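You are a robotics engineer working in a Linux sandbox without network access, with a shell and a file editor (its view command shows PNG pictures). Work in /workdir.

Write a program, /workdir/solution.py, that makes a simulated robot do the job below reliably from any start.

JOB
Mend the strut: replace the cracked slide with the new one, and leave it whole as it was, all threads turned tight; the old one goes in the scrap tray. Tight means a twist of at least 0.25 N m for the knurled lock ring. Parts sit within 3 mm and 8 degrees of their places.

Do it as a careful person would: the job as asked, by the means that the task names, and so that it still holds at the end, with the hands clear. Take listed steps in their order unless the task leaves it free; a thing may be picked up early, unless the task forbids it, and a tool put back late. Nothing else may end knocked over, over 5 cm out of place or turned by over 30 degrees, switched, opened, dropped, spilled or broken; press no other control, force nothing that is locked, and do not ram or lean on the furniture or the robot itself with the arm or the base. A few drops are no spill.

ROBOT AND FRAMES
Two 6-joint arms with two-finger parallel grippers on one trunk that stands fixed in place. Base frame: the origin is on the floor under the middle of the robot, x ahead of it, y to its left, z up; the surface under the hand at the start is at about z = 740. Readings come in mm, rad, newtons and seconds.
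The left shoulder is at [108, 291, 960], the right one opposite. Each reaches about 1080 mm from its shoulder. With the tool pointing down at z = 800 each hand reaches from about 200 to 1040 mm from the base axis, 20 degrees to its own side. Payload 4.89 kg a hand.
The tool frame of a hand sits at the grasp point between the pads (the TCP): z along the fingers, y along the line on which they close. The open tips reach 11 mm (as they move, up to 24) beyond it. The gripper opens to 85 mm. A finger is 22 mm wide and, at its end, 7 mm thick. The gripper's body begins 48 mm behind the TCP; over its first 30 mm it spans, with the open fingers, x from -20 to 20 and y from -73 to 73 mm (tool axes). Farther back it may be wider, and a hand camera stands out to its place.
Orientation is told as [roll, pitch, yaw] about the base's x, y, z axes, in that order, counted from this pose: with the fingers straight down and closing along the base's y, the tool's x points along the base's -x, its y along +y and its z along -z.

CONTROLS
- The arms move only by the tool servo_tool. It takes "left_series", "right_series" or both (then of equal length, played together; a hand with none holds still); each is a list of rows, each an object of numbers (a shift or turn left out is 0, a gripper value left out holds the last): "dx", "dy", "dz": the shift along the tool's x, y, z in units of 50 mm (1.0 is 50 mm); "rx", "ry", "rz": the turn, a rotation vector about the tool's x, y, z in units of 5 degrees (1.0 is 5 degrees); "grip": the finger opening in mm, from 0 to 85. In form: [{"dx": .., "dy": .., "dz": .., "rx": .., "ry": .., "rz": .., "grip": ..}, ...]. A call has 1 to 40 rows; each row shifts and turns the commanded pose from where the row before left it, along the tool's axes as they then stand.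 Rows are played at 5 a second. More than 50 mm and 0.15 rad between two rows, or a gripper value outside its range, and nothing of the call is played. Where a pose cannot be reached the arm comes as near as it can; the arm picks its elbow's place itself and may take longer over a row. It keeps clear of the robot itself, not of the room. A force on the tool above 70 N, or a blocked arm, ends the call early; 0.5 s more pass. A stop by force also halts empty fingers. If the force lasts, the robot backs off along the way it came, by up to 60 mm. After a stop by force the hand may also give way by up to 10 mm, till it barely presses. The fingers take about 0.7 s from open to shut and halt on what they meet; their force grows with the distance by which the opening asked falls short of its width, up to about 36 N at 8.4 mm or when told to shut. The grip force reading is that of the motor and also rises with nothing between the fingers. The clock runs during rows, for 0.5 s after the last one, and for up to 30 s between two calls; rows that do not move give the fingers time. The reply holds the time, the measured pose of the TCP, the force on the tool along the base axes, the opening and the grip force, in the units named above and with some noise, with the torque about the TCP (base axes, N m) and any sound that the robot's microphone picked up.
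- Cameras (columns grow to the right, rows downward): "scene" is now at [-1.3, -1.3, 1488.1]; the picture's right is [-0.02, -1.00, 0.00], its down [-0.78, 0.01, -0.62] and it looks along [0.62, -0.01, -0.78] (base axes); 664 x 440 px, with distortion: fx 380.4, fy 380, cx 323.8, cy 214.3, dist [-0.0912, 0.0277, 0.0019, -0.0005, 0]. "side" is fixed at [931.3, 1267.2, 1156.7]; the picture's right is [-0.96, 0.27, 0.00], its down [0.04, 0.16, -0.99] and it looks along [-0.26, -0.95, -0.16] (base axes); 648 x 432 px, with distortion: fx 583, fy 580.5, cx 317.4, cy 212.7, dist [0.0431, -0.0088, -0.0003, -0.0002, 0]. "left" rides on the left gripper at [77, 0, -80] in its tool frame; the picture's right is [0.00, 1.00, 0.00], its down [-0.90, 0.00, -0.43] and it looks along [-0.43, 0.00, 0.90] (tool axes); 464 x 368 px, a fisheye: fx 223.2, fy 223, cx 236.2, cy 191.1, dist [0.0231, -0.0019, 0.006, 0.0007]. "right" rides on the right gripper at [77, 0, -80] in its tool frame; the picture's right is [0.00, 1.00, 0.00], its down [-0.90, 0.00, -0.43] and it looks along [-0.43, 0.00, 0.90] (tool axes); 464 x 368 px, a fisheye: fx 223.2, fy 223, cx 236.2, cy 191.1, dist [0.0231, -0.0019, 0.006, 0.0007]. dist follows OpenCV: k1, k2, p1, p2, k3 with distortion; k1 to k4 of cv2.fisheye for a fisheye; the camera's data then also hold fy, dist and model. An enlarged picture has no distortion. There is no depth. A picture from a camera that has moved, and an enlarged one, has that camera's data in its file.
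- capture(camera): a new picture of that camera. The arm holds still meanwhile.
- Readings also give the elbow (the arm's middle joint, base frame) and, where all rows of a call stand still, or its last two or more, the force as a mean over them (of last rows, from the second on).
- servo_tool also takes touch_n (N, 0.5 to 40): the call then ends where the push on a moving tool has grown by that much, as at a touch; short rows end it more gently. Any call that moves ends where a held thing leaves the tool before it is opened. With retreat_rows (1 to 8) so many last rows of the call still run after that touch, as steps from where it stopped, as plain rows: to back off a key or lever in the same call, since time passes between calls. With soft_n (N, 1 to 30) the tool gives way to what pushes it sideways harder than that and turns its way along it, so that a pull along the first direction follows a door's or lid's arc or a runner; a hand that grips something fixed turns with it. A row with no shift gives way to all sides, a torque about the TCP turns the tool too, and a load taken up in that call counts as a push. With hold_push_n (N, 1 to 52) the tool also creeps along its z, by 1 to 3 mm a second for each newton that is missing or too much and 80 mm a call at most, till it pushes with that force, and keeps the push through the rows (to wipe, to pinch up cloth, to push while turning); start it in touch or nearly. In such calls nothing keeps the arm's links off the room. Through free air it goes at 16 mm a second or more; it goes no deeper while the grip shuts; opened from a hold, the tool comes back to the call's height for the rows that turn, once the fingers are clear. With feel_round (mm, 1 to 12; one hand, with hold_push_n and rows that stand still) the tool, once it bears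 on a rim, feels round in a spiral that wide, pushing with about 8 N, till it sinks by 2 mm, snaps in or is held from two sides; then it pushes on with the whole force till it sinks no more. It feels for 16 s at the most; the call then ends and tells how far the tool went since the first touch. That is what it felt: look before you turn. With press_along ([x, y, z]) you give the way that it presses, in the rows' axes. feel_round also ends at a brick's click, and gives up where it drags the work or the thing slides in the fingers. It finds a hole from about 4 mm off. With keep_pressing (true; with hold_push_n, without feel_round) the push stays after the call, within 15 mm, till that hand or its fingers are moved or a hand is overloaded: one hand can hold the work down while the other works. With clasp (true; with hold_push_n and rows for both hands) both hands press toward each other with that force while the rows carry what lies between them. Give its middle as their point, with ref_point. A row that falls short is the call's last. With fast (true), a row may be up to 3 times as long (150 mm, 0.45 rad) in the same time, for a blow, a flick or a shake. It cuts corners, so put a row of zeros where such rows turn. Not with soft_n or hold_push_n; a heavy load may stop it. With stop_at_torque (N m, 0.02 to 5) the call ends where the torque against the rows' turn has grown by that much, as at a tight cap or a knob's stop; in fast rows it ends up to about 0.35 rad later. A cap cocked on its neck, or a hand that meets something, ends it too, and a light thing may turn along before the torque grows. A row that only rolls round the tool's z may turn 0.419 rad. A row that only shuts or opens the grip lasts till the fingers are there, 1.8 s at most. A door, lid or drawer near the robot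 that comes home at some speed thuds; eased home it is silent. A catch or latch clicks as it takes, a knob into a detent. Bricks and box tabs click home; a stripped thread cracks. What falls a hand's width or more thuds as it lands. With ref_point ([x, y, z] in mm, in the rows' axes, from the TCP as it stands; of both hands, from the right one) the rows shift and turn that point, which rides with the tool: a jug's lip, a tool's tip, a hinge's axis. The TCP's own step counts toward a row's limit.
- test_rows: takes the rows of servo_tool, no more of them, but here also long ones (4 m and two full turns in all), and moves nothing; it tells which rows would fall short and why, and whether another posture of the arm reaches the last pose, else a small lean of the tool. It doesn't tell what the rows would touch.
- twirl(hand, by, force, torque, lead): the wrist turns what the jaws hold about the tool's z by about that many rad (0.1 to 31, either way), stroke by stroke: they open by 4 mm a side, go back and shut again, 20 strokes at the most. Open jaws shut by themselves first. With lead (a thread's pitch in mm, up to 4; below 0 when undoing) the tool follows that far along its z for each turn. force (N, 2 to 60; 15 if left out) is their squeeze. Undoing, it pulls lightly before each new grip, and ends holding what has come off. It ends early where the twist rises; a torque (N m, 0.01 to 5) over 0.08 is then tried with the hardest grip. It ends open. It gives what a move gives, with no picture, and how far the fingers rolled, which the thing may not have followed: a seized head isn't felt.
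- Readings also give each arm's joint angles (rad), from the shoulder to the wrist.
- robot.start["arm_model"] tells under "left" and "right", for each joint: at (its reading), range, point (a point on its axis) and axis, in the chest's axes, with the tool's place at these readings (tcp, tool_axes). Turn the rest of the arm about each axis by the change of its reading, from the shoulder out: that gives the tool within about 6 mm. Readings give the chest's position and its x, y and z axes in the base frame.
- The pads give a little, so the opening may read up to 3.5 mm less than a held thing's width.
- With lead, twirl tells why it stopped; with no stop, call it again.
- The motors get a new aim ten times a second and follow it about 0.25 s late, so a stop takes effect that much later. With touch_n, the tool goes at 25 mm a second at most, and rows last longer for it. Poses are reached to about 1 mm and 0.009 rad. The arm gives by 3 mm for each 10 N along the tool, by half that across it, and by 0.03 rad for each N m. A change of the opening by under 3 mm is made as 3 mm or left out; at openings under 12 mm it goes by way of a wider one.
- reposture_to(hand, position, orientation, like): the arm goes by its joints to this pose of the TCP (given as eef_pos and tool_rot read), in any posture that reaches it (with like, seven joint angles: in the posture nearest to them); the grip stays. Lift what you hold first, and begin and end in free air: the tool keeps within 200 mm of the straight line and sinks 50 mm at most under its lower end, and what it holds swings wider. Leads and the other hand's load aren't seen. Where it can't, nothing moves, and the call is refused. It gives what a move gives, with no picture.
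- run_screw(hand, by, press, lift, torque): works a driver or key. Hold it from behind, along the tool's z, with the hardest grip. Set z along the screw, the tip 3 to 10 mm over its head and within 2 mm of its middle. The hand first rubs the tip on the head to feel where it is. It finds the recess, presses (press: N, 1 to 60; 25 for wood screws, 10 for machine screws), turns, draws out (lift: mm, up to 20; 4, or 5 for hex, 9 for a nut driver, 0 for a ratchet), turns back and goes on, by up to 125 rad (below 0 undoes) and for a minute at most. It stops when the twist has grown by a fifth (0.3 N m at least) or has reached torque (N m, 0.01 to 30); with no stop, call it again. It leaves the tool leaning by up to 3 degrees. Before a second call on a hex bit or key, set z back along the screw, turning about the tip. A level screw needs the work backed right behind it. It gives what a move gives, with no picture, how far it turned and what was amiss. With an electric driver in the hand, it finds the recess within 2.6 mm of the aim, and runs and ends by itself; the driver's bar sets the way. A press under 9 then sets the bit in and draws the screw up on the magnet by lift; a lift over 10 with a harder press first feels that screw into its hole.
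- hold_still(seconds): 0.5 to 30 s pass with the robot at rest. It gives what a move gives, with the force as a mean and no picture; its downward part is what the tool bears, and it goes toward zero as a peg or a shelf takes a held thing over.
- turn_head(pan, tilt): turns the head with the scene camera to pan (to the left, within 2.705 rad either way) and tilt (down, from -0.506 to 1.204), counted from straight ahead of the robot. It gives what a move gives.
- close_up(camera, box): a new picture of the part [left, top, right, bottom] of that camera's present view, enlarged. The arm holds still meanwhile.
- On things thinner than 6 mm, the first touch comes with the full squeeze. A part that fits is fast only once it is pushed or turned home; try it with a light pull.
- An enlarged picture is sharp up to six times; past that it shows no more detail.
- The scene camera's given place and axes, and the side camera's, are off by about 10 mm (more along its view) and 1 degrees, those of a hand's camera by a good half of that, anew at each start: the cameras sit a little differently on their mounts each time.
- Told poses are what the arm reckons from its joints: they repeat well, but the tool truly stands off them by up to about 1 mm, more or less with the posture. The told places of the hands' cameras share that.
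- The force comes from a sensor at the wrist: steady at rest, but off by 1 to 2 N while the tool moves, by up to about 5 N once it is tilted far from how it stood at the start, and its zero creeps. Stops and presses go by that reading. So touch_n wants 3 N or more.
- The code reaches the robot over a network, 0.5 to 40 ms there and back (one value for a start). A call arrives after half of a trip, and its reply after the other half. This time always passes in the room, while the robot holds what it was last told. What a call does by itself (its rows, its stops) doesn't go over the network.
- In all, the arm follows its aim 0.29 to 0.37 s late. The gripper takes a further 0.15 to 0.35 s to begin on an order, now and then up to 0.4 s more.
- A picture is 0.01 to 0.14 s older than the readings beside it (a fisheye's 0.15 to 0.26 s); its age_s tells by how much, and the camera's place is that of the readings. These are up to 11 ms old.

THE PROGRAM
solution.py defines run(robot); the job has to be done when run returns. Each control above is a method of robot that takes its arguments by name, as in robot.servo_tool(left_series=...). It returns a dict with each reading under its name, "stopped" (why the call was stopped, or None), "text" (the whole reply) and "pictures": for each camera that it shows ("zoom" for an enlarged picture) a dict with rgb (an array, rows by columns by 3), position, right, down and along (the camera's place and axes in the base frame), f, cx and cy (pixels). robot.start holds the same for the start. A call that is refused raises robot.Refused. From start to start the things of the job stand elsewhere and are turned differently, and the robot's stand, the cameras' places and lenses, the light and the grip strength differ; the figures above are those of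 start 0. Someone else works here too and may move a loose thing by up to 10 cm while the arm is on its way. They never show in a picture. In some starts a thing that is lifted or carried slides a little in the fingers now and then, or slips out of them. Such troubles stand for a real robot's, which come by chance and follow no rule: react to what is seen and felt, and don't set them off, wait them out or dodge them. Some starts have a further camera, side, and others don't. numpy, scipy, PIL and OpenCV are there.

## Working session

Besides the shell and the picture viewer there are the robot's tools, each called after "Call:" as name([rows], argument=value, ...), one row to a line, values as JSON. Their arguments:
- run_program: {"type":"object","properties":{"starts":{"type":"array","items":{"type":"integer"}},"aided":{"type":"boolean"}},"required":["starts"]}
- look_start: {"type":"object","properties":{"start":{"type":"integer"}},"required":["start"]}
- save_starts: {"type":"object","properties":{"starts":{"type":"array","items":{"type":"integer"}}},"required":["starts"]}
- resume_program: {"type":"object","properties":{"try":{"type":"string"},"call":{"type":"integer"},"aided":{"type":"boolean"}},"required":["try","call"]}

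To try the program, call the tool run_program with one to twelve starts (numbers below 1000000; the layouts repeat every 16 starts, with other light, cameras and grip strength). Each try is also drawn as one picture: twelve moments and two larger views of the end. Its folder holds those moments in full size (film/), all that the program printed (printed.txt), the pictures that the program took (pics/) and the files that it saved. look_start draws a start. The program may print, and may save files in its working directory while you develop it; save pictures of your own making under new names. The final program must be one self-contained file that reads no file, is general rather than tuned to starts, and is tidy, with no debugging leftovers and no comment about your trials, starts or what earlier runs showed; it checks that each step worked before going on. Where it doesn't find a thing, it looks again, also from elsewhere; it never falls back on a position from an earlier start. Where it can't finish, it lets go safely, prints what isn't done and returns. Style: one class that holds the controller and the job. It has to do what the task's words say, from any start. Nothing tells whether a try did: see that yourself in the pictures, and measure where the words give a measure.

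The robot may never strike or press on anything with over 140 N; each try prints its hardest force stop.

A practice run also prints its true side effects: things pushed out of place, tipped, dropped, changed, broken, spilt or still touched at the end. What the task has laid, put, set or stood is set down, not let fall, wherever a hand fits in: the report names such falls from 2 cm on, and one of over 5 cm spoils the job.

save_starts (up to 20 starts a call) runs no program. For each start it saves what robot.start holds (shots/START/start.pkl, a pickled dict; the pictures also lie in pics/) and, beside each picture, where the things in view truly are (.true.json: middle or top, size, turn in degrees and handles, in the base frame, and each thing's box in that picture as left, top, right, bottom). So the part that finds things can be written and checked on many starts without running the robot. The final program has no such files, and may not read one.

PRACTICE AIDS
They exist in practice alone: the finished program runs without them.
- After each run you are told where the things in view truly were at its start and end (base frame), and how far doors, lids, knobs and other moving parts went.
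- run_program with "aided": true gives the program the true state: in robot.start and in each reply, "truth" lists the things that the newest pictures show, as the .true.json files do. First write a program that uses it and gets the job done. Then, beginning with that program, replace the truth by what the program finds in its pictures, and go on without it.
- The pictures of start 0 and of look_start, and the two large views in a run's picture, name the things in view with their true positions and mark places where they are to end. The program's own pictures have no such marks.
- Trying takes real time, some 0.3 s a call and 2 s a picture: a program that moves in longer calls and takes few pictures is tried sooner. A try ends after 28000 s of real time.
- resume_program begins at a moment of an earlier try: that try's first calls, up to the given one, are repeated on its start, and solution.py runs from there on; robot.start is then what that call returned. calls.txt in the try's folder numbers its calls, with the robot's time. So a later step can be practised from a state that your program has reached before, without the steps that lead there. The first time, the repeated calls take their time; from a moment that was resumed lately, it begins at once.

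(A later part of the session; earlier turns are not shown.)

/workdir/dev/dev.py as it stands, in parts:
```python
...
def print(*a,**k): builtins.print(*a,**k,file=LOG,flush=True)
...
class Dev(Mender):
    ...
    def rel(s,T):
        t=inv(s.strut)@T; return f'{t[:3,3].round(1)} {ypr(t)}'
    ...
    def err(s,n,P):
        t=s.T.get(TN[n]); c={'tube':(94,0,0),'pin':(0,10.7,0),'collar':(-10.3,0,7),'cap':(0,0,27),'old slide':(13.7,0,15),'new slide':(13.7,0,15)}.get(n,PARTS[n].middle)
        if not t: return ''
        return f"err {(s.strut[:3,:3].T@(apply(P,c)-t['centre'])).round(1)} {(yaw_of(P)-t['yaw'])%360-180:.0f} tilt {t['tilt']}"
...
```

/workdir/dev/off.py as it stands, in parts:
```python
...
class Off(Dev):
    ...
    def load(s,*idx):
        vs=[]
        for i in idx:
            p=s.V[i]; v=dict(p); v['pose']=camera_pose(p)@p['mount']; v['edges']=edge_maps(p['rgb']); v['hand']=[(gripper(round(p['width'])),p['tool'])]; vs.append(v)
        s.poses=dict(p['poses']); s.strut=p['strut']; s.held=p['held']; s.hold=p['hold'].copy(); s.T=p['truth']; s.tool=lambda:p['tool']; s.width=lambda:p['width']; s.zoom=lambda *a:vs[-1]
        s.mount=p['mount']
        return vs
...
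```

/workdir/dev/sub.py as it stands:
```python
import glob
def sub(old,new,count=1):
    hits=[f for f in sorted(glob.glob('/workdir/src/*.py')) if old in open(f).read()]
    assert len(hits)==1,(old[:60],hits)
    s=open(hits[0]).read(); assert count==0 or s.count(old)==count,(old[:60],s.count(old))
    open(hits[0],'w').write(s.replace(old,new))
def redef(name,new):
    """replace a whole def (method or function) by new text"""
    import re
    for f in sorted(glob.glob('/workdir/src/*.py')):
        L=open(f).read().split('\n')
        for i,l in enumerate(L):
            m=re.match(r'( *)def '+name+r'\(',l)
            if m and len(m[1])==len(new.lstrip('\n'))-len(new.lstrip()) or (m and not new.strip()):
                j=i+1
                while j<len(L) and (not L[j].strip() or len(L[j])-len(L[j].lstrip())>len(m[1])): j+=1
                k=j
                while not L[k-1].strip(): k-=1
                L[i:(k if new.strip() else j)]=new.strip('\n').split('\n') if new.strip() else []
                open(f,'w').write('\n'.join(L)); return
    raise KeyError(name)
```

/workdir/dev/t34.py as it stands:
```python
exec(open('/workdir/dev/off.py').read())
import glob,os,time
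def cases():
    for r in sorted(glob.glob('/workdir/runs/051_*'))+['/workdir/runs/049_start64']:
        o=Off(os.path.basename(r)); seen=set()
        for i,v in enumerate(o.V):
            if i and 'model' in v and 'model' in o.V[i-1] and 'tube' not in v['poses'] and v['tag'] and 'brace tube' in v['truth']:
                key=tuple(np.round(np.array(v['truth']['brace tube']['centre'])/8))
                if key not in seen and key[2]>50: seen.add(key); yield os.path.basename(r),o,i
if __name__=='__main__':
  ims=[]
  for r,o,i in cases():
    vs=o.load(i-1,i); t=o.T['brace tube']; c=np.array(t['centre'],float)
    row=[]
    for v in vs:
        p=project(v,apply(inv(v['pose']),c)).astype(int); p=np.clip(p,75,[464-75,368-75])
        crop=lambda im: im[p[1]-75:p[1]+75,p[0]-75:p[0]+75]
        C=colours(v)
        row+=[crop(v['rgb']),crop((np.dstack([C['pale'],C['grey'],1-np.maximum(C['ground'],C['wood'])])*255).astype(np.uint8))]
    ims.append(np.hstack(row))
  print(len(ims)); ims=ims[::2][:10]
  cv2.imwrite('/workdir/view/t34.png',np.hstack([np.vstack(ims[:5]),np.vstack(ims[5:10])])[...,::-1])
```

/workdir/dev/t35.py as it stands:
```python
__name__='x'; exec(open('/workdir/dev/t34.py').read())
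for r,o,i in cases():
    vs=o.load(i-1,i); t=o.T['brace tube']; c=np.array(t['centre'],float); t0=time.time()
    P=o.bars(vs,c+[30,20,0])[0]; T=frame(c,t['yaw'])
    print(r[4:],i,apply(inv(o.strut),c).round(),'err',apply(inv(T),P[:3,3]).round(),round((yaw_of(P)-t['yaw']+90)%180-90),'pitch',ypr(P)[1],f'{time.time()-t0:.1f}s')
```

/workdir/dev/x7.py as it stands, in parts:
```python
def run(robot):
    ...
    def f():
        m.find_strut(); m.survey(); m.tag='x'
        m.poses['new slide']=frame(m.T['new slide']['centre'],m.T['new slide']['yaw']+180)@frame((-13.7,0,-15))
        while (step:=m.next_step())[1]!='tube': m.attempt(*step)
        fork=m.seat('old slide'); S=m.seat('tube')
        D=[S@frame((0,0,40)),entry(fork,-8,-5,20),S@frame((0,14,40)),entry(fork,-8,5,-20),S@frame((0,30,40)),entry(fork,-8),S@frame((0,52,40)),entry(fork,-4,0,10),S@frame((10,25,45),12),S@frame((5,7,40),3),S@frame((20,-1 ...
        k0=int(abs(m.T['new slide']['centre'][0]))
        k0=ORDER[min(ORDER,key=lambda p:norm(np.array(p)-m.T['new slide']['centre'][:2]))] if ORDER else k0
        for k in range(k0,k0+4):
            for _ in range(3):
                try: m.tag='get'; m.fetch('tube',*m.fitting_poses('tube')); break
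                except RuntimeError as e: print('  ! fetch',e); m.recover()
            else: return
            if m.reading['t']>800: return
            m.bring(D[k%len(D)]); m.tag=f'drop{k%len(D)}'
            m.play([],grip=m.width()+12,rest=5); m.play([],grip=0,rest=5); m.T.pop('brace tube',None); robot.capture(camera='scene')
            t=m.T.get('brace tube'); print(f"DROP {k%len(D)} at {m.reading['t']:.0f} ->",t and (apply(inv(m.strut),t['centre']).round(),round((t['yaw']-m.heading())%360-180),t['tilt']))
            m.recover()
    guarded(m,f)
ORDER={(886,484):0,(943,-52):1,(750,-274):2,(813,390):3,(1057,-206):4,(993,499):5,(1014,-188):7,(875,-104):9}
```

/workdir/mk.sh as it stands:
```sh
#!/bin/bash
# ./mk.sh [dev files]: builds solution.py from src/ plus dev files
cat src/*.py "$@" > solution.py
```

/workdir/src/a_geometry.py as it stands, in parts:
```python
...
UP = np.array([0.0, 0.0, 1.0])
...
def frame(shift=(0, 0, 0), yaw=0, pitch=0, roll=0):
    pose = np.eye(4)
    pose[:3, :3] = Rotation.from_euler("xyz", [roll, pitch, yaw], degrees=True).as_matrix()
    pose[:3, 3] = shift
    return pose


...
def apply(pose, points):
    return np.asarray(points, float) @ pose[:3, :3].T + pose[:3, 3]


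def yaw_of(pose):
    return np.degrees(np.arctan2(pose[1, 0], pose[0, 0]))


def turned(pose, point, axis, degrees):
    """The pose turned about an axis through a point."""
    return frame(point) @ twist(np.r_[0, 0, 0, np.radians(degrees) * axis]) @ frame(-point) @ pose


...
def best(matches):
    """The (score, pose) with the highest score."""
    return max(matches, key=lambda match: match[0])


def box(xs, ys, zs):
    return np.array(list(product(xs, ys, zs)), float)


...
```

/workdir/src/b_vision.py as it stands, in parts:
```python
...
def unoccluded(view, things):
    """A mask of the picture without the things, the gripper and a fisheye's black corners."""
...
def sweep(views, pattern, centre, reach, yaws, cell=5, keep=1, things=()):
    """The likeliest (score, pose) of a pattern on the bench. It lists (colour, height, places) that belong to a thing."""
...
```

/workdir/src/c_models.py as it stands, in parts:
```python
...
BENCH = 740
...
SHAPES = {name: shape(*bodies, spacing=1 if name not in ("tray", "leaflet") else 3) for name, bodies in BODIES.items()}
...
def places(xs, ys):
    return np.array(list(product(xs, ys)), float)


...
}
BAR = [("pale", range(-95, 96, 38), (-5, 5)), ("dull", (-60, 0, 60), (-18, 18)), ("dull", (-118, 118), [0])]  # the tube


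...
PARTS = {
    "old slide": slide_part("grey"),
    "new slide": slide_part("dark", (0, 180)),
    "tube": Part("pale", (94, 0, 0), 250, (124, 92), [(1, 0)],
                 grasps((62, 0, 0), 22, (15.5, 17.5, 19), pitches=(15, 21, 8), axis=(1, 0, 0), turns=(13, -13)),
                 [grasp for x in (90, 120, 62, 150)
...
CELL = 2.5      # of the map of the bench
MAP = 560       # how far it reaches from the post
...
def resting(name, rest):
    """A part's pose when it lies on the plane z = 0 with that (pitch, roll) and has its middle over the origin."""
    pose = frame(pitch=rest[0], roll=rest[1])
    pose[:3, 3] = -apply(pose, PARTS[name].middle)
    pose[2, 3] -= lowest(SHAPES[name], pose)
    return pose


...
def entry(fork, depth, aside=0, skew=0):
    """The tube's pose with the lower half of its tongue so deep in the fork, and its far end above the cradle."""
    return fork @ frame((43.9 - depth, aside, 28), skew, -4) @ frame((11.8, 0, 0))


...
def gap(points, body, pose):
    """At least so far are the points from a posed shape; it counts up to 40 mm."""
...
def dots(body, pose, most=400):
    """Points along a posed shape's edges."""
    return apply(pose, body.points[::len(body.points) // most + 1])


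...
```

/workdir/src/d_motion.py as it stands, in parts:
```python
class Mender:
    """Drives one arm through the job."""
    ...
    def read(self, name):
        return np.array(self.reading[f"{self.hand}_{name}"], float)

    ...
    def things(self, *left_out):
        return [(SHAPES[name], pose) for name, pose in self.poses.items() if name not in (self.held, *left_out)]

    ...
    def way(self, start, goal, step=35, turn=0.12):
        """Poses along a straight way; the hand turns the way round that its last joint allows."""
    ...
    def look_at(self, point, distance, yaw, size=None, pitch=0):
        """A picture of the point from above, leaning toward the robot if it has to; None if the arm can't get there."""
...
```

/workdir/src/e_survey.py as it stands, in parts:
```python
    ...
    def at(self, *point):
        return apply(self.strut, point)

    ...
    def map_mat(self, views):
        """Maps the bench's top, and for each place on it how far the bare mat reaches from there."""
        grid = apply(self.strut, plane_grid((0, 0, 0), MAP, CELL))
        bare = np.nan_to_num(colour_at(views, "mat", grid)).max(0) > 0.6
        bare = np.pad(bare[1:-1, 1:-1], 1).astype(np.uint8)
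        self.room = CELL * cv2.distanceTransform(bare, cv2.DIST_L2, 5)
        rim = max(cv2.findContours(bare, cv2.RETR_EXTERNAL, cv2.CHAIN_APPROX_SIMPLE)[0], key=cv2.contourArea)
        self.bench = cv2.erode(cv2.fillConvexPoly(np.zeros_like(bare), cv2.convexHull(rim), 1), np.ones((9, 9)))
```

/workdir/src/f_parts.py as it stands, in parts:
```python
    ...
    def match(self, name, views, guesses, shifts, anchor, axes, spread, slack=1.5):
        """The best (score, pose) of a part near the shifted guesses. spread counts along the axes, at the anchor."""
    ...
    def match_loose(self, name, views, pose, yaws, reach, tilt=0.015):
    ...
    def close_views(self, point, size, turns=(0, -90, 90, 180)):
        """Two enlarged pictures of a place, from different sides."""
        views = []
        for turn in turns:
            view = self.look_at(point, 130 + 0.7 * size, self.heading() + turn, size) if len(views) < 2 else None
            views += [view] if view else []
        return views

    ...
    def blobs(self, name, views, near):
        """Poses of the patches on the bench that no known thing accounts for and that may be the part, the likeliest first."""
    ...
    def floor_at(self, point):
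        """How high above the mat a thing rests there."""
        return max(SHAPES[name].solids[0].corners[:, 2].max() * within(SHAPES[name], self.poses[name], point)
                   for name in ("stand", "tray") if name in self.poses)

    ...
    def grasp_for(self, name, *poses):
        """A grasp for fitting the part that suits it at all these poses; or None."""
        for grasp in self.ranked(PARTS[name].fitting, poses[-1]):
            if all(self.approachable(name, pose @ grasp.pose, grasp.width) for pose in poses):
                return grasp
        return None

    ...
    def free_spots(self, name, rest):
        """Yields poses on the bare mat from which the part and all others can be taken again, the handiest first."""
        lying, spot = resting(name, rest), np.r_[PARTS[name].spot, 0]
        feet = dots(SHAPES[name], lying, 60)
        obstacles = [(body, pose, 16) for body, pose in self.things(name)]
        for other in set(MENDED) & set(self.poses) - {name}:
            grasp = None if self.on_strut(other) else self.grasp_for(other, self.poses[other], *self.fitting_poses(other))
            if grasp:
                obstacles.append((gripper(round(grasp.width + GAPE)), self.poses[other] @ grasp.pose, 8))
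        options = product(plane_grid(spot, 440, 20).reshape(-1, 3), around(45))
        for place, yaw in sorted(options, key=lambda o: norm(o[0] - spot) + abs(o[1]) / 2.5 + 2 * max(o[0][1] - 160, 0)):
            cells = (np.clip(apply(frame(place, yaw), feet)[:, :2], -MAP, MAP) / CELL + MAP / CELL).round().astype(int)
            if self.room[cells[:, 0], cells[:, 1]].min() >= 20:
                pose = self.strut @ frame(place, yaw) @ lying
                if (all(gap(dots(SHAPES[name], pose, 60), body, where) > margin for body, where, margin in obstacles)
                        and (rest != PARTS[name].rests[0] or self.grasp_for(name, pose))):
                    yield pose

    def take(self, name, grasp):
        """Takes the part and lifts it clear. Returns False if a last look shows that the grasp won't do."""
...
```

```bash
cd /workdir && cat > /tmp/e3.py <<'E'
exec(open('dev/sub.py').read())
redef('bars','''
    def bars(self, views, centre, reach, cell, yaws, ends):
        """Poses of the pale bars on the bench that may be the tube with its ends so high, the likeliest first."""
        known, found = self.things("stand", "tray"), []
        for low, high in ends:
            lean = frame(UP * (low + high) / 2, pitch=np.degrees(np.arcsin((high - low) / 200)))
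            pattern = [(colour, apply(lean, [*spots.mean(0), 0])[2], spots * [lean[0, 0], 1]) for colour, spots in BAR]
            bars = sweep(views, pattern, np.r_[centre[:2], BENCH], reach, yaws, cell, 1 + reach // 150, known)
            found += [(score, pose @ lean) for score, pose in bars if self.on_map(self.bench, pose[None, :3, 3])]
        return [pose for _, pose in sorted(found, key=lambda item: -item[0])]
''')
sub('''BAR = [("pale", range(-95, 96, 38), (-5, 5)), ("dull", (-60, 0, 60), (-18, 18)), ("dull", (-118, 118), [0])]  # the tube
''','''BAR = [*[("pale", places([x], (-6, 6))) for x in range(-90, 91, 36)], *[("dull", places([x], [0])) for x in (-118, 118)],
       *[("dull", places((x, x + 25, x + 50), [y])) for x in (-65, 15) for y in (-18, 18)]]  # the tube, without heights
''')
sub('''            cells = (np.clip(apply(frame(place, yaw), feet)[:, :2], -MAP, MAP) / CELL + MAP / CELL).round().astype(int)
            if self.room[cells[:, 0], cells[:, 1]].min() >= 20:
                pose = self.strut @ frame(place, yaw) @ lying
                if (all(gap(dots(SHAPES[name], pose, 60), body, where) > margin for body, where, margin in obstacles)
                        and (rest != PARTS[name].rests[0] or self.grasp_for(name, pose))):
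                    yield pose
''','''            pose = self.strut @ frame(place, yaw) @ lying
            points = dots(SHAPES[name], pose, 60)
            if (self.on_map(self.room, points) >= 20 and all(gap(points, body, where) > margin for body, where, margin in obstacles)
                    and (rest != PARTS[name].rests[0] or self.grasp_for(name, pose))):
                yield pose
''')
sub('''        feet = dots(SHAPES[name], lying, 60)
''','')
sub('''        self.bench = cv2.erode(cv2.fillConvexPoly(np.zeros_like(bare), cv2.convexHull(rim), 1), np.ones((9, 9)))
''','''        self.bench = cv2.erode(cv2.fillConvexPoly(np.zeros_like(bare), cv2.convexHull(rim), 1), np.ones((9, 9)))

    def on_map(self, chart, points):
        """The least value that a map of the bench has under the points."""
        cells = (np.clip(apply(inv(self.strut), points)[:, :2], -MAP, MAP) + MAP) / CELL
        return chart[tuple(cells.round().astype(int).T)].min()
''')
E
python3 /tmp/e3.py; sed -i 's/o.bars(vs,c+\[30,20,0\])\[0\]/o.bars(vs,o.at(100,0,0),450,4,range(0,360,3),[(12,12),(12,68),(80,80)])[0]/; s/^    vs=o.load(i-1,i); t=o.T/    o.bench=pickle.load(open(f"\/workdir\/runs\/{r}\/states.pkl","rb"))[0]["bench"]; vs=o.load(i-1,i); t=o.T/' dev/t35.py; python3 dev/t35.py | awk '{printf "%s | ", $0} NR%2==0{print ""}' | sed 's/  */ /g'
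```

```text
start50 29 [ 98. 134. 13.] err [ 5. 13. 67.] 3 pitch 0.0 1.1s | start50 85 [144. -26. 25.] err [ -9. 5. -13.] 2 pitch 0.0 1.0s | 
start50 97 [123. -3. 61.] err [-29. 7. -21.] 0 pitch 16.3 1.0s | start50 140 [145. 66. 13.] err [-3. 2. -1.] 1 pitch 0.0 1.0s | 
start57 30 [123. -2. 77.] err [-33. 4. -37.] 0 pitch 16.3 1.0s | start57 68 [107. 138. 13.] err [-15. 2. 27.] -2 pitch 16.3 1.0s | 
start57 97 [123. 14. 86.] err [ 3. -0. -6.] -2 pitch 0.0 1.1s | start58 30 [ 97. 139. 13.] err [-23. 5. 27.] 1 pitch 16.3 1.0s | 
start58 42 [137. 72. 13.] err [-3. 1. -1.] -1 pitch 0.0 1.0s | start58 51 [136. -64. 21.] err [-1. 4. -9.] 2 pitch 0.0 1.0s | 
start58 67 [129. 109. 13.] err [-2. -3. -1.] 0 pitch 0.0 1.0s | start59 30 [134. 70. 14.] err [-6. -1. -1.] 0 pitch 0.0 1.0s | 
start59 42 [111. -97. 14.] err [12. -1. -1.] 3 pitch 0.0 1.0s | start60 30 [131. -86. 13.] err [334. -92. 27.] -7 pitch 16.3 1.1s | 
start61 29 [129. 125. 13.] err [-19. 0. -1.] 3 pitch 0.0 1.1s | start61 40 [131. -5. 54.] err [-21. 4. -14.] -1 pitch 16.3 1.0s | 
start62 30 [132. 2. 54.] err [-22. 9. -14.] 3 pitch 16.3 1.0s | start62 84 [128. -7. 51.] err [ -6. 5. -11.] -4 pitch 16.3 1.0s | 
start65 34 [113. 144. 13.] err [-10. 4. 27.] 5 pitch 16.3 1.0s | start65 55 [122. 122. 13.] err [-2. 2. -1.] 1 pitch 0.0 1.0s | 
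start65 76 [ 94. 145. 13.] err [-21. 6. 27.] 4 pitch 16.3 1.0s | start65 88 [113. -39. 44.] err [-8. 7. -4.] -4 pitch 16.3 1.0s | 
start64 67 [ 95. -81. 43.] err [-350. -127. -2.] -8 pitch 16.3 1.0s | start64 128 [ 101. -104. 14.] err [-354. -27. 27.] -19 pitch 16.3 1.0s | 
```

```bash
cd /workdir && cat > dev/t36.py <<'E'
__name__='x'; exec(open('/workdir/dev/t34.py').read())
ims=[]
for r,i in (('051_start60',30),('049_start64',67),('049_start64',128)):
    o=Off(r); vs=o.load(i-1,i); t=o.T['brace tube']; c=np.array(t['centre'],float)
    known=o.things('stand','tray')
    pattern=[(colour,12,spots) for colour,spots in BAR]
    print([(round(s,2),apply(inv(o.strut),p[:3,3]).round()[:2]) for s,p in sweep(vs,pattern,o.at(100,0,0),450,range(0,360,3),4,4,known)])
    ims.append(np.hstack([(v['rgb']*(0.4+0.6*unoccluded(v,known))[...,None]).astype(np.uint8)[::1,::1] for v in vs]))
cv2.imwrite('/workdir/view/t36.png',np.vstack(ims[:2])[...,::-1])
E
python3 dev/t36.py
```

```text
[(np.float64(0.64), array([126., -82.])), (np.float64(0.61), array([ 425., -291.])), (np.float64(0.57), array([29., 42.])), (np.float64(0.57), array([ -7., -45.]))]
[(np.float64(0.59), array([-415., -108.])), (np.float64(0.57), array([ 49., -74.])), (np.float64(0.56), array([-47., 232.])), (np.float64(0.54), array([117., 373.]))]
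[(np.float64(0.61), array([-426.,   -1.])), (np.float64(0.6), array([ 29., -82.])), (np.float64(0.59), array([-166.,  232.])), (np.float64(0.57), array([-175.,  325.]))]
```

View /workdir/view/t36.png

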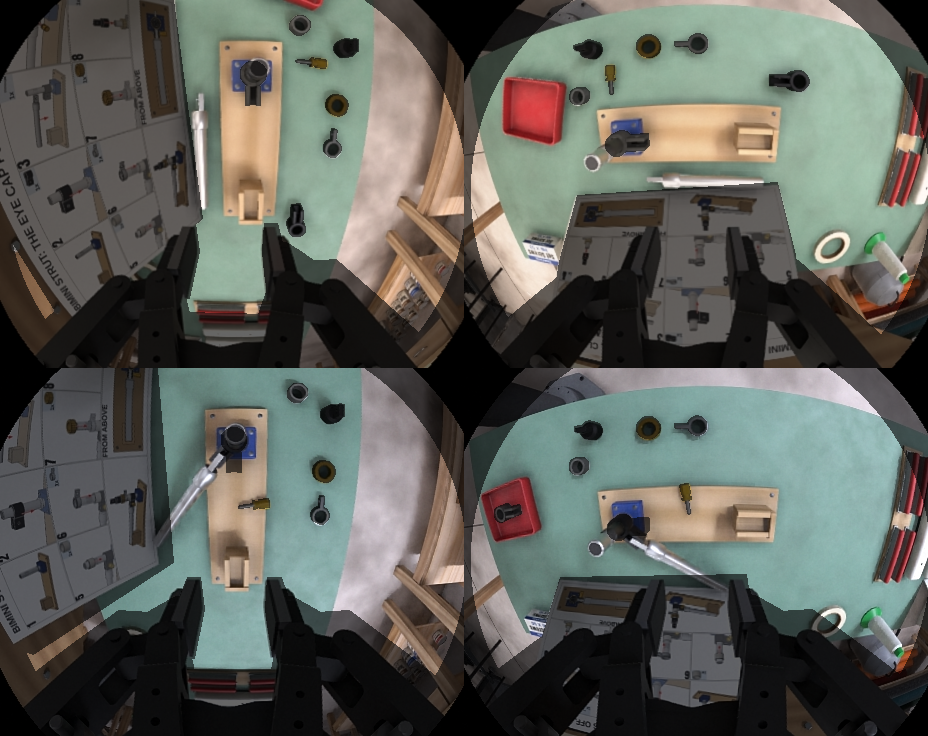

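```bash
cd /workdir && cat > /tmp/e4.py <<'E'
exec(open('dev/sub.py').read())
redef('bars','''
    def bars(self, views, centre, reach, cell, yaws, ends):
        """Poses of the pale bars on the bench that may be the tube with its ends so high, the likeliest first."""
        known, found = self.things("stand", "tray"), []
        for low, high in ends:
            lean = frame(UP * (low + high) / 2, pitch=np.degrees(np.arcsin((high - low) / 200)))
            pattern = [(colour, apply(lean, [*spots.mean(0), 0])[2], spots * [lean[0, 0], 1]) for colour, spots in BAR]
            far = reach if high == 12 else min(reach, 120)
            found += [(score, pose @ lean) for score, pose in
                      sweep(views, pattern, np.r_[centre[:2], BENCH], far, yaws, cell, 1 + far // 100, known)
                      if self.on_map(self.bench, apply(pose, box((-80, 80), [0], [0])))]
        return [pose for _, pose in sorted(found, key=lambda item: -item[0])]
''')
redef('search_mat','''
    def search_mat(self, name, views, near, tried):
        """Takes a close look at up to four untried spots in the views, and yields the (score, pose) of the part at each."""
        if not views:
            return
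        spots = (self.bars(views, self.at(110, 0, 0), 450, 4, range(0, 360, 3), [(12, 12), (12, 68), (80, 80)])
                 if name == "tube" else self.blobs(name, views, near))
        for spot in islice((spot for spot in spots if all(norm(spot[:3, 3] - other) > 20 for other in tried)), 4):
            tried.append(spot[:3, 3])
            yield self.match_bar(spot) if name == "tube" else self.match_lying(name, spot)

    def match_bar(self, spot):
        """The best (score, pose) of the tube near the spot, from pictures far enough apart to tell how high its ends are."""
        looks = (self.look_at(spot[:3, 3], 300, yaw_of(spot) + turn, 300, pitch)
                 for turn in sorted((90, -90), key=lambda turn: (inv(self.strut) @ spot @ frame(yaw=turn))[1, 0])
                 for pitch in (-25, 20))
        views = list(islice(filter(None, looks), 2))
        yaws = (yaw_of(spot) + np.add.outer((0, 180), np.arange(-10, 11, 2))).ravel()
        ends = [(12, 12), *product((12, 24), range(24, 90, 10)), *product((68, 90), (68, 80, 90))]
        bars = self.bars(views, spot[:3, 3], 44, 2, yaws, ends)[:2] if views else []
        guesses = [bar @ frame(yaw=yaw) @ frame((-94, 0, 0)) for bar in bars for yaw in (0, 180)]
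        return best([(0, None), *[self.match_tube(views, guess, 15) for guess in guesses]])

    def match_tube(self, views, pose, reach):
        """The best (score, pose) of the tube within that reach of the pose, however it has rolled."""
        level = frame(yaw=yaw_of(pose))[:3, :3].T
        guesses = [turned(pose, apply(pose, (94, 0, 0)), UP, yaw) for yaw in (-3, -1.5, 0, 1.5, 3)]
        shifts = box(np.arange(-reach, reach + 1, 1.5), np.arange(-9, 10, 1.5), (-4, 0, 4)) @ level
        score, pose = self.match("tube", views, guesses, shifts, (94, 0, 0), None, [3, 3, 2, 0.04, 0.04, 0.1])
        guesses = [pose @ frame(roll=roll) for roll in range(-90, 90, 8)]
        guesses = [guess if guess[2, 2] > 0 else guess @ frame(roll=180) for guess in guesses]
        shifts = box((-3, -1.5, 0, 1.5, 3), np.arange(-6, 6.5), (-2, 0, 2)) @ level
        return best([(score - 0.05, pose), self.match("tube", views, guesses, shifts, (20, 0, 0), None, [2, 2, 1, 0.1, 0.02, 0.03], 0.8)])
''')
redef('match_lying','''
    def match_lying(self, name, spot):
        """The best (score, pose) of a part that lies near the spot in any way."""
        part, spot = PARTS[name], frame(self.floor_at(spot[:3, 3]) * UP) @ spot
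        views, yaws = self.close_views(spot[:3, 3] + 15 * UP, part.size + 50), np.arange(0, 180, 600 / part.size)
        matches = [self.match_loose(name, views, spot @ frame(yaw=yaw) @ resting(name, rest), yaws, 21, 0.04)
                   for rest in part.rests for yaw in (0, 180)]
        return max(matches, key=lambda match: match[0] + 0.04 * match[1][2, 2])
''')
E
python3 /tmp/e4.py; python3 dev/t35.py | awk '{printf "%s | ", $0} NR%2==0{print ""}' | sed 's/  */ /g' | grep -E "start6[04]|50 29"; python3 - <<'E'
import pickle
f=open('/workdir/runs/049_start64/views.pkl','rb'); last=None;k=0
while f.peek(1):
    x=pickle.load(f); t=x['truth'].get('strut leaflet'); p=x['poses'].get('leaflet')
    s=(t and (t['centre'],t['yaw']), p is not None and p[:2,3].round().tolist())
    if s!=last: print(k,x['tag'],s)
    last=s;k+=1
E
```

```text
start50 29 [ 98. 134. 13.] err [ 5. 13. 67.] 3 pitch 0.0 0.6s | start50 85 [144. -26. 25.] err [ -9. 5. -13.] 2 pitch 0.0 0.6s | 
start59 42 [111. -97. 14.] err [12. -1. -1.] 3 pitch 0.0 0.7s | start60 30 [131. -86. 13.] err [ 12. -10. 27.] 5 pitch 16.3 0.7s | 
start64 67 [ 95. -81. 43.] err [374. 348. -30.] -44 pitch 0.0 0.7s | start64 128 [ 101. -104. 14.] err [57. -3. 27.] 2 pitch 16.3 0.7s | 
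0  (None, [795.0, 60.0])
1  (([857.0, -22.0, 873.0], -133.0), [795.0, 60.0])
7  (([857.0, -22.0, 873.0], -133.0), [789.0, 42.0])
54 install pin (([861.0, -29.0, 873.0], -135.0), [789.0, 42.0])
55 install pin (([864.0, -34.0, 873.0], -136.0), [789.0, 42.0])
56 install pin (([867.0, -38.0, 873.0], -137.0), [789.0, 42.0])
```

```bash
cd /workdir && python3 - <<'E'
s=open('dev/x7.py').read()
s=s.replace("        k0=int(abs(m.T['new slide']['centre'][0]))\n","        D=[D[5],D[9],D[0],D[7],entry(fork,-12,3,-6),S@frame((12,-6,40),4),D[3],S@frame((8,10,40),-3),D[2],S@frame((10,-8,30),-2)]\n")
s=s.replace("ORDER={(886,484):0,(943,-52):1,(750,-274):2,(813,390):3,(1057,-206):4,(993,499):5,(1014,-188):7,(875,-104):9}","ORDER={(750,-274):6,(1057,-206):0,(993,499):0,(1014,-188):1,(886,484):4,(943,-52):8}")
s=s.replace("range(k0,k0+4)","range(k0,k0+5)").replace("m.reading['t']>800","m.reading['t']>1000")
s+='''
def _mt(s,v,p,r):
    a=Mender.match_tube(s,v,p,r); b=Mender.match_loose(s,'tube',v,p,np.arange(-3,4,1.5),15,0.04)
    print(f'    bar {s.rel(p)} tube {a[0]:.2f} {s.rel(a[1])}',s.err('tube',a[1]),f'LOOSE {b[0]:.2f}',s.err('tube',b[1])); return a
Dev.match_tube=_mt
'''
open('dev/x7.py','w').write(s)
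E
./mk.sh dev/dev.py dev/x7.py
```

```text
(no output)
```

Call:
run_program(starts=[57,58,59,61,62,65], aided=true)

```text
start 57: the program ran to its end; ended at 806 s after 372 calls; force stops 0; side effects: none; picture: runs/052_start57/film.png
truly, at the start (base frame, mm): new slide middle [886.0, 484.0, 755.0], turned 31.0 degrees; brace tube middle [777.0, 218.0, 808.0], turned -135.0 degrees; brace pin middle [703.0, 159.0, 808.0], turned -135.0 degrees; spacer sleeve middle [689.0, 131.0, 833.0], turned -135.0 degrees; strap collar middle [682.0, 124.0, 851.0], turned -135.0 degrees; knurled lock ring middle [689.0, 131.0, 866.0], turned -135.0 degrees; eye cap middle [689.0, 131.0, 907.0], turned -135.0 degrees; cracked slide middle [699.0, 140.0, 807.0], turned -135.0 degrees; scrap tray top [459.0, -78.0, 744.0], turned -132.0 degrees; scrap tray middle [459.0, -78.0, 755.0], turned -132.0 degrees
truly, at the end (base frame, mm): new slide middle [886.0, 484.0, 755.0], turned 31.0 degrees; brace tube middle [755.0, 222.0, 808.0], turned -136.0 degrees; brace pin middle [598.0, 182.0, 747.0], turned -135.0 degrees; spacer sleeve middle [554.0, 137.0, 751.0], turned -135.0 degrees; strap collar middle [653.0, 322.0, 747.0], turned -125.0 degrees; knurled lock ring middle [609.0, 269.0, 748.0], turned 10.0 degrees; eye cap middle [533.0, 201.0, 767.0], turned -135.0 degrees; cracked slide middle [700.0, 138.0, 807.0], turned -146.0 degrees; scrap tray top [459.0, -78.0, 744.0], turned -132.0 degrees; strut leaflet middle [900.0, 40.0, 873.0], turned -142.0 degrees

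start 58: the program ran to its end; ended at 1118 s after 557 calls; force stops 0; side effects: leg brace is still touched; picture: runs/052_start58/film.png
truly, at the start (base frame, mm): new slide middle [943.0, -52.0, 755.0], turned -153.0 degrees; brace tube middle [804.0, -195.0, 808.0], turned -180.0 degrees; brace pin middle [710.0, -184.0, 808.0], turned -180.0 degrees; spacer sleeve middle [680.0, -195.0, 833.0], turned -180.0 degrees; strap collar middle [670.0, -195.0, 851.0], turned -180.0 degrees; knurled lock ring middle [680.0, -195.0, 866.0], turned -180.0 degrees; eye cap middle [680.0, -195.0, 907.0], turned -180.0 degrees; cracked slide middle [694.0, -195.0, 807.0], turned -180.0 degrees; scrap tray top [381.0, -78.0, 744.0], turned 161.0 degrees; strut leaflet middle [684.0, -398.0, 873.0], turned -176.0 degrees; set screw box middle [390.0, -470.0, 762.0], turned 177.0 degrees; scrap tray middle [381.0, -78.0, 755.0], turned 161.0 degrees
truly, at the end (base frame, mm): new slide middle [943.0, -52.0, 755.0], turned -153.0 degrees; brace tube middle [804.0, -102.0, 792.0], turned 180.0 degrees; brace pin middle [651.0, -95.0, 747.0], turned 180.0 degrees; spacer sleeve middle [589.0, -94.0, 751.0], turned -180.0 degrees; strap collar middle [790.0, -43.0, 747.0], turned -180.0 degrees; knurled lock ring middle [720.0, -41.0, 748.0], turned -110.0 degrees; eye cap middle [618.0, -34.0, 767.0], turned -180.0 degrees; cracked slide middle [686.0, -207.0, 807.0], turned 117.0 degrees; scrap tray top [381.0, -78.0, 744.0], turned 161.0 degrees; strut leaflet middle [684.0, -398.0, 873.0], turned -176.0 degrees; scrap tray middle [381.0, -78.0, 755.0], turned 161.0 degrees

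start 59: the program ran to its end; ended at 850 s after 409 calls; force stops 0; side effects: none; picture: runs/052_start59/film.png
truly, at the start (base frame, mm): new slide middle [750.0, -274.0, 755.0], turned 117.0 degrees; brace tube middle [804.0, -195.0, 808.0], turned 180.0 degrees; brace pin middle [710.0, -184.0, 808.0], turned -180.0 degrees; spacer sleeve middle [680.0, -195.0, 833.0], turned 180.0 degrees; strap collar middle [670.0, -195.0, 851.0], turned 180.0 degrees; knurled lock ring middle [680.0, -195.0, 866.0], turned -180.0 degrees; eye cap middle [680.0, -195.0, 907.0], turned -180.0 degrees; cracked slide middle [694.0, -195.0, 807.0], turned 180.0 degrees; scrap tray top [416.0, -183.0, 744.0], turned -158.0 degrees; strut leaflet middle [789.0, -436.0, 873.0], turned 179.0 degrees; set screw box middle [390.0, -470.0, 762.0], turned 177.0 degrees; scrap tray middle [416.0, -183.0, 755.0], turned -158.0 degrees
truly, at the end (base frame, mm): new slide middle [734.0, -324.0, 755.0], turned 174.0 degrees; brace tube middle [810.0, -196.0, 793.0], turned -180.0 degrees; brace pin middle [651.0, -95.0, 747.0], turned -180.0 degrees; spacer sleeve middle [588.0, -94.0, 751.0], turned -180.0 degrees; strap collar middle [791.0, -42.0, 747.0], turned -180.0 degrees; knurled lock ring middle [720.0, -39.0, 748.0], turned -116.0 degrees; eye cap middle [619.0, -35.0, 767.0], turned 180.0 degrees; cracked slide middle [690.0, -187.0, 807.0], turned -140.0 degrees; scrap tray top [416.0, -183.0, 744.0], turned -158.0 degrees; strut leaflet middle [789.0, -437.0, 873.0], turned 179.0 degrees

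start 61: the program ran to its end; ended at 1373 s after 500 calls; force stops 0; side effects: none; picture: runs/052_start61/film.png
truly, at the start (base frame, mm): new slide middle [1057.0, -206.0, 755.0], turned 110.0 degrees; brace tube middle [854.0, -245.0, 808.0], turned -180.0 degrees; brace pin middle [760.0, -234.0, 808.0], turned -180.0 degrees; spacer sleeve middle [730.0, -245.0, 833.0], turned -180.0 degrees; strap collar middle [720.0, -245.0, 851.0], turned -180.0 degrees; knurled lock ring middle [730.0, -245.0, 866.0], turned -180.0 degrees; eye cap middle [730.0, -245.0, 907.0], turned -180.0 degrees; cracked slide middle [744.0, -245.0, 807.0], turned -180.0 degrees; scrap tray top [456.0, -253.0, 744.0], turned 178.0 degrees; strut leaflet middle [810.0, -451.0, 873.0], turned -168.0 degrees; set screw box middle [440.0, -520.0, 762.0], turned 177.0 degrees
truly, at the end (base frame, mm): new slide middle [1057.0, -206.0, 755.0], turned 110.0 degrees; brace tube middle [850.0, -92.0, 753.0], turned -158.0 degrees; brace pin middle [701.0, -144.0, 747.0], turned -180.0 degrees; spacer sleeve middle [638.0, -145.0, 751.0], turned -180.0 degrees; strap collar middle [831.0, -70.0, 747.0], turned -143.0 degrees; knurled lock ring middle [769.0, -90.0, 748.0], turned -110.0 degrees; eye cap middle [669.0, -84.0, 767.0], turned -180.0 degrees; cracked slide middle [738.0, -234.0, 807.0], turned -129.0 degrees; scrap tray top [456.0, -253.0, 744.0], turned 178.0 degrees; strut leaflet middle [810.0, -451.0, 873.0], turned -168.0 degrees

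start 62: the program ran to its end; ended at 1016 s after 514 calls; force stops 0; side effects: none; picture: runs/052_start62/film.png
truly, at the start (base frame, mm): new slide middle [993.0, 499.0, 755.0], turned 26.0 degrees; brace tube middle [777.0, 289.0, 808.0], turned -135.0 degrees; brace pin middle [703.0, 230.0, 808.0], turned -135.0 degrees; spacer sleeve middle [689.0, 202.0, 833.0], turned -135.0 degrees; strap collar middle [682.0, 194.0, 851.0], turned -135.0 degrees; knurled lock ring middle [689.0, 202.0, 866.0], turned -135.0 degrees; eye cap middle [689.0, 202.0, 907.0], turned -135.0 degrees; cracked slide middle [699.0, 211.0, 807.0], turned -135.0 degrees; scrap tray top [492.0, 32.0, 744.0], turned -148.0 degrees; scrap tray middle [492.0, 32.0, 755.0], turned -148.0 degrees
truly, at the end (base frame, mm): new slide middle [993.0, 499.0, 755.0], turned 26.0 degrees; brace tube middle [784.0, 301.0, 795.0], turned -140.0 degrees; brace pin middle [598.0, 252.0, 747.0], turned -135.0 degrees; spacer sleeve middle [554.0, 208.0, 751.0], turned -135.0 degrees; strap collar middle [622.0, 402.0, 747.0], turned -103.0 degrees; knurled lock ring middle [603.0, 342.0, 748.0], turned -30.0 degrees; eye cap middle [532.0, 272.0, 767.0], turned -135.0 degrees; cracked slide middle [679.0, 210.0, 807.0], turned -42.0 degrees; scrap tray top [492.0, 32.0, 744.0], turned -148.0 degrees; strut leaflet middle [909.0, 185.0, 873.0], turned -136.0 degrees

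start 65: the program ran to its end; ended at 943 s after 431 calls; force stops 0; side effects: none; picture: runs/052_start65/film.png
truly, at the start (base frame, mm): new slide middle [1014.0, -188.0, 755.0], turned -25.0 degrees; brace tube middle [804.0, -195.0, 808.0], turned 180.0 degrees; brace pin middle [710.0, -184.0, 808.0], turned -180.0 degrees; spacer sleeve middle [680.0, -195.0, 833.0], turned 180.0 degrees; strap collar middle [670.0, -195.0, 851.0], turned 180.0 degrees; knurled lock ring middle [680.0, -195.0, 866.0], turned -180.0 degrees; eye cap middle [680.0, -195.0, 907.0], turned -180.0 degrees; cracked slide middle [694.0, -195.0, 807.0], turned 180.0 degrees; scrap tray top [386.0, -190.0, 744.0], turned -164.0 degrees; set screw box middle [390.0, -470.0, 762.0], turned 177.0 degrees; scrap tray middle [386.0, -190.0, 755.0], turned -164.0 degrees; strut leaflet middle [713.0, -395.0, 873.0], turned 171.0 degrees
truly, at the end (base frame, mm): new slide middle [1014.0, -188.0, 755.0], turned -25.0 degrees; brace tube middle [769.0, -114.0, 753.0], turned 178.0 degrees; brace pin middle [651.0, -94.0, 747.0], turned 180.0 degrees; spacer sleeve middle [589.0, -96.0, 751.0], turned 180.0 degrees; strap collar middle [767.0, -5.0, 747.0], turned -113.0 degrees; knurled lock ring middle [719.0, -39.0, 748.0], turned -110.0 degrees; eye cap middle [619.0, -36.0, 767.0], turned 180.0 degrees; cracked slide middle [667.0, -189.0, 807.0], turned -23.0 degrees; scrap tray top [386.0, -190.0, 744.0], turned -164.0 degrees; strut leaflet middle [713.0, -395.0, 873.0], turned 171.0 degrees; scrap tray middle [386.0, -190.0, 755.0], turned -164.0 degrees
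FAILED RuntimeError('the tube has left the fingers')
```

```bash
cd /workdir; for r in runs/052_*; do echo "## $r"; sed -n '/DROP/,$p' $r/log.txt | sed 's/  */ /g; s/\[ /[/g; s/array//' | grep -E "DROP|HUNT|! fetch|rearrange|NOT THERE|LOST|^Runtime|STROKE" | sed 's/HUNT tube.*err/HUNT err/; s/rearrange tube/rearr/; s/STROKE tube/STROKE/; s/play LOST.*/LOST/' | cut -c1-100 | awk '{printf "%s;", $0} END{print ""}' | sed 's/DROP/\nDROP/g'; done
```

```text
## runs/052_start57

DROP 4 at 299 -> (([132., -4., 53.]), 4, 18); HUNT err [-1.1 0.3 -1.3] -0 tilt 18;
DROP 5 at 380 -> (([143., 13., 77.]), 5, 5); HUNT err [-1.3 0.4 -0.8] 0 tilt 5;
DROP 6 at 430 -> (([126., -78., 20.]), -27, 173); HUNT err [-1.2 0.5 -0.7] 0 tilt 173;
DROP 7 at 480 -> (([149., 136., 13.]), 8, 72); HUNT err [-1.1 -0.2 -0.9] -0 tilt 72; rearr; STROKE; rearr; STROKE; rearr;
DROP 8 at 638 -> (([112., 17., 68.]), -1, 20); HUNT err [-0.5 1.5 -7.4] -0 tilt 20;
## runs/052_start58

DROP 8 at 300 -> (([121., 4., 59.]), -3, 90); HUNT err [-0.8 4. 3. ] 3 tilt 90; rearr; rearr; STROKE; rearr; STROKE; rearr; rearr; rearr; rearr; rearr; ! fetch the tube can't be brought into a good grasp; rearr; STROKE;
DROP 9 at 565 -> (([126., 3., 51.]), -3, 90); HUNT err [0.6 0.6 -0.4] 0 tilt 90; rearr; rearr; STROKE; rearr;
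DROP 0 at 718 -> (([126., 4., 51.]), -5, 90); HUNT err [0.9 0.5 -0.9] 0 tilt 90; rearr; rearr; rearr; STROKE; rearr; STROKE; rearr; STROKE;
DROP 1 at 911 -> (([123., -1., 59.]), 1, 90); HUNT err [-1.5 4. 4.3] 5 tilt 90; rearr; rearr; rearr; STROKE; rearr; STROKE; rearr; rearr;
## runs/052_start59

DROP 6 at 308 -> (([118., -74., 22.]), -38, 137); HUNT err [3.9 4.7 8.5] 4 tilt 137; rearr; rearr; rearr; STROKE;
DROP 7 at 437 -> (([144., -106., 14.]), -4, 81); HUNT err [-0.3 0.9 -0.4] -0 tilt 81; rearr; rearr; STROKE; rearr; STROKE;
DROP 8 at 590 -> (([128., 125., 14.]), -3, 142); HUNT err [-0.3 1.1 -1.1] 0 tilt 142; rearr; STROKE;
DROP 9 at 700 -> (([131., -117., 14.]), -10, 143); HUNT err [-0.4 0.6 -0.7] -0 tilt 143; rearr; rearr; rearr; STROKE;
DROP 0 at 828 -> (([130., -2., 54.]), 0, 163); HUNT err [-0. 1.1 -0.4] 0 tilt 163;
## runs/052_start61

DROP 0 at 300 -> (([128., 5., 51.]), -5, 90); HUNT err [-0.2 0.1 -0.4] -0 tilt 90; rearr; rearr; STROKE; rearr; STROKE;
DROP 1 at 452 -> (([127., 17., 87.]), 1, 3); HUNT err [-0.2 1. -0.1] -0 tilt 3;
DROP 2 at 500 -> (([123., -2., 61.]), 1, 7); HUNT err [24.2 -10.4 -12.3] 178 tilt 7; rearr; NOT THERE tube; HUNT err [1.9 1.4 -0.3] 0 tilt 7;
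DROP 3 at 954 -> (([120., 152., 12.]), 22, 15); HUNT err [-3.2 2.6 -2.3] 2 tilt 15; NOT THERE tube; HUNT err [34.1 -191.7 -5.4] 158 tilt 15; rearr; ! fetch the tube lies where the fingers can't take it; rearr; ! fetch the tube lies where the fingers can't take it; rearr; ! fetch the tube lies where the fingers can't take it;
## runs/052_start62

DROP 0 at 301 -> (([127., 5., 52.]), -5, 90); HUNT err [0.2 0.1 -1.7] -0 tilt 90; rearr; rearr; rearr; rearr; STROKE; rearr; STROKE; rearr;
DROP 1 at 620 -> (([123., 123., 14.]), 0, 16); HUNT err [-0.5 0.7 -1.6] 1 tilt 16; rearr;
DROP 2 at 697 -> (([123., -3., 60.]), 3, 90); HUNT err [-1.9 3.1 2.3] 3 tilt 90; rearr; rearr; rearr; STROKE; rearr; STROKE;
DROP 3 at 874 -> (([100., 149., 14.]), 23, 24); HUNT err [0.2 1.4 -1.4] -0 tilt 24; rearr; rearr; STROKE;
DROP 4 at 999 -> (([137., 3., 56.]), -5, 161); HUNT err [0.3 0.6 -1.7] 0 tilt 161;
## runs/052_start65

DROP 1 at 303 -> (([98., 110., 14.]), 42, 88); HUNT err [0.8 -0.4 -0.6] -0 tilt 88; rearr; rearr; STROKE; rearr; STROKE; rearr;
DROP 2 at 500 -> (([123., 3., 59.]), -3, 90); HUNT err [-0.9 2.9 2.7] 2 tilt 90; rearr; rearr; rearr; STROKE; rearr; STROKE; rearr; STROKE;
DROP 3 at 835 -> (([104., 145., 13.]), 21, 37); HUNT err [1.1 0.2 -0.1] -0 tilt 37; rearr; rearr; STROKE;943.1 LOST;RuntimeError: the tube has left the fingers;
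```

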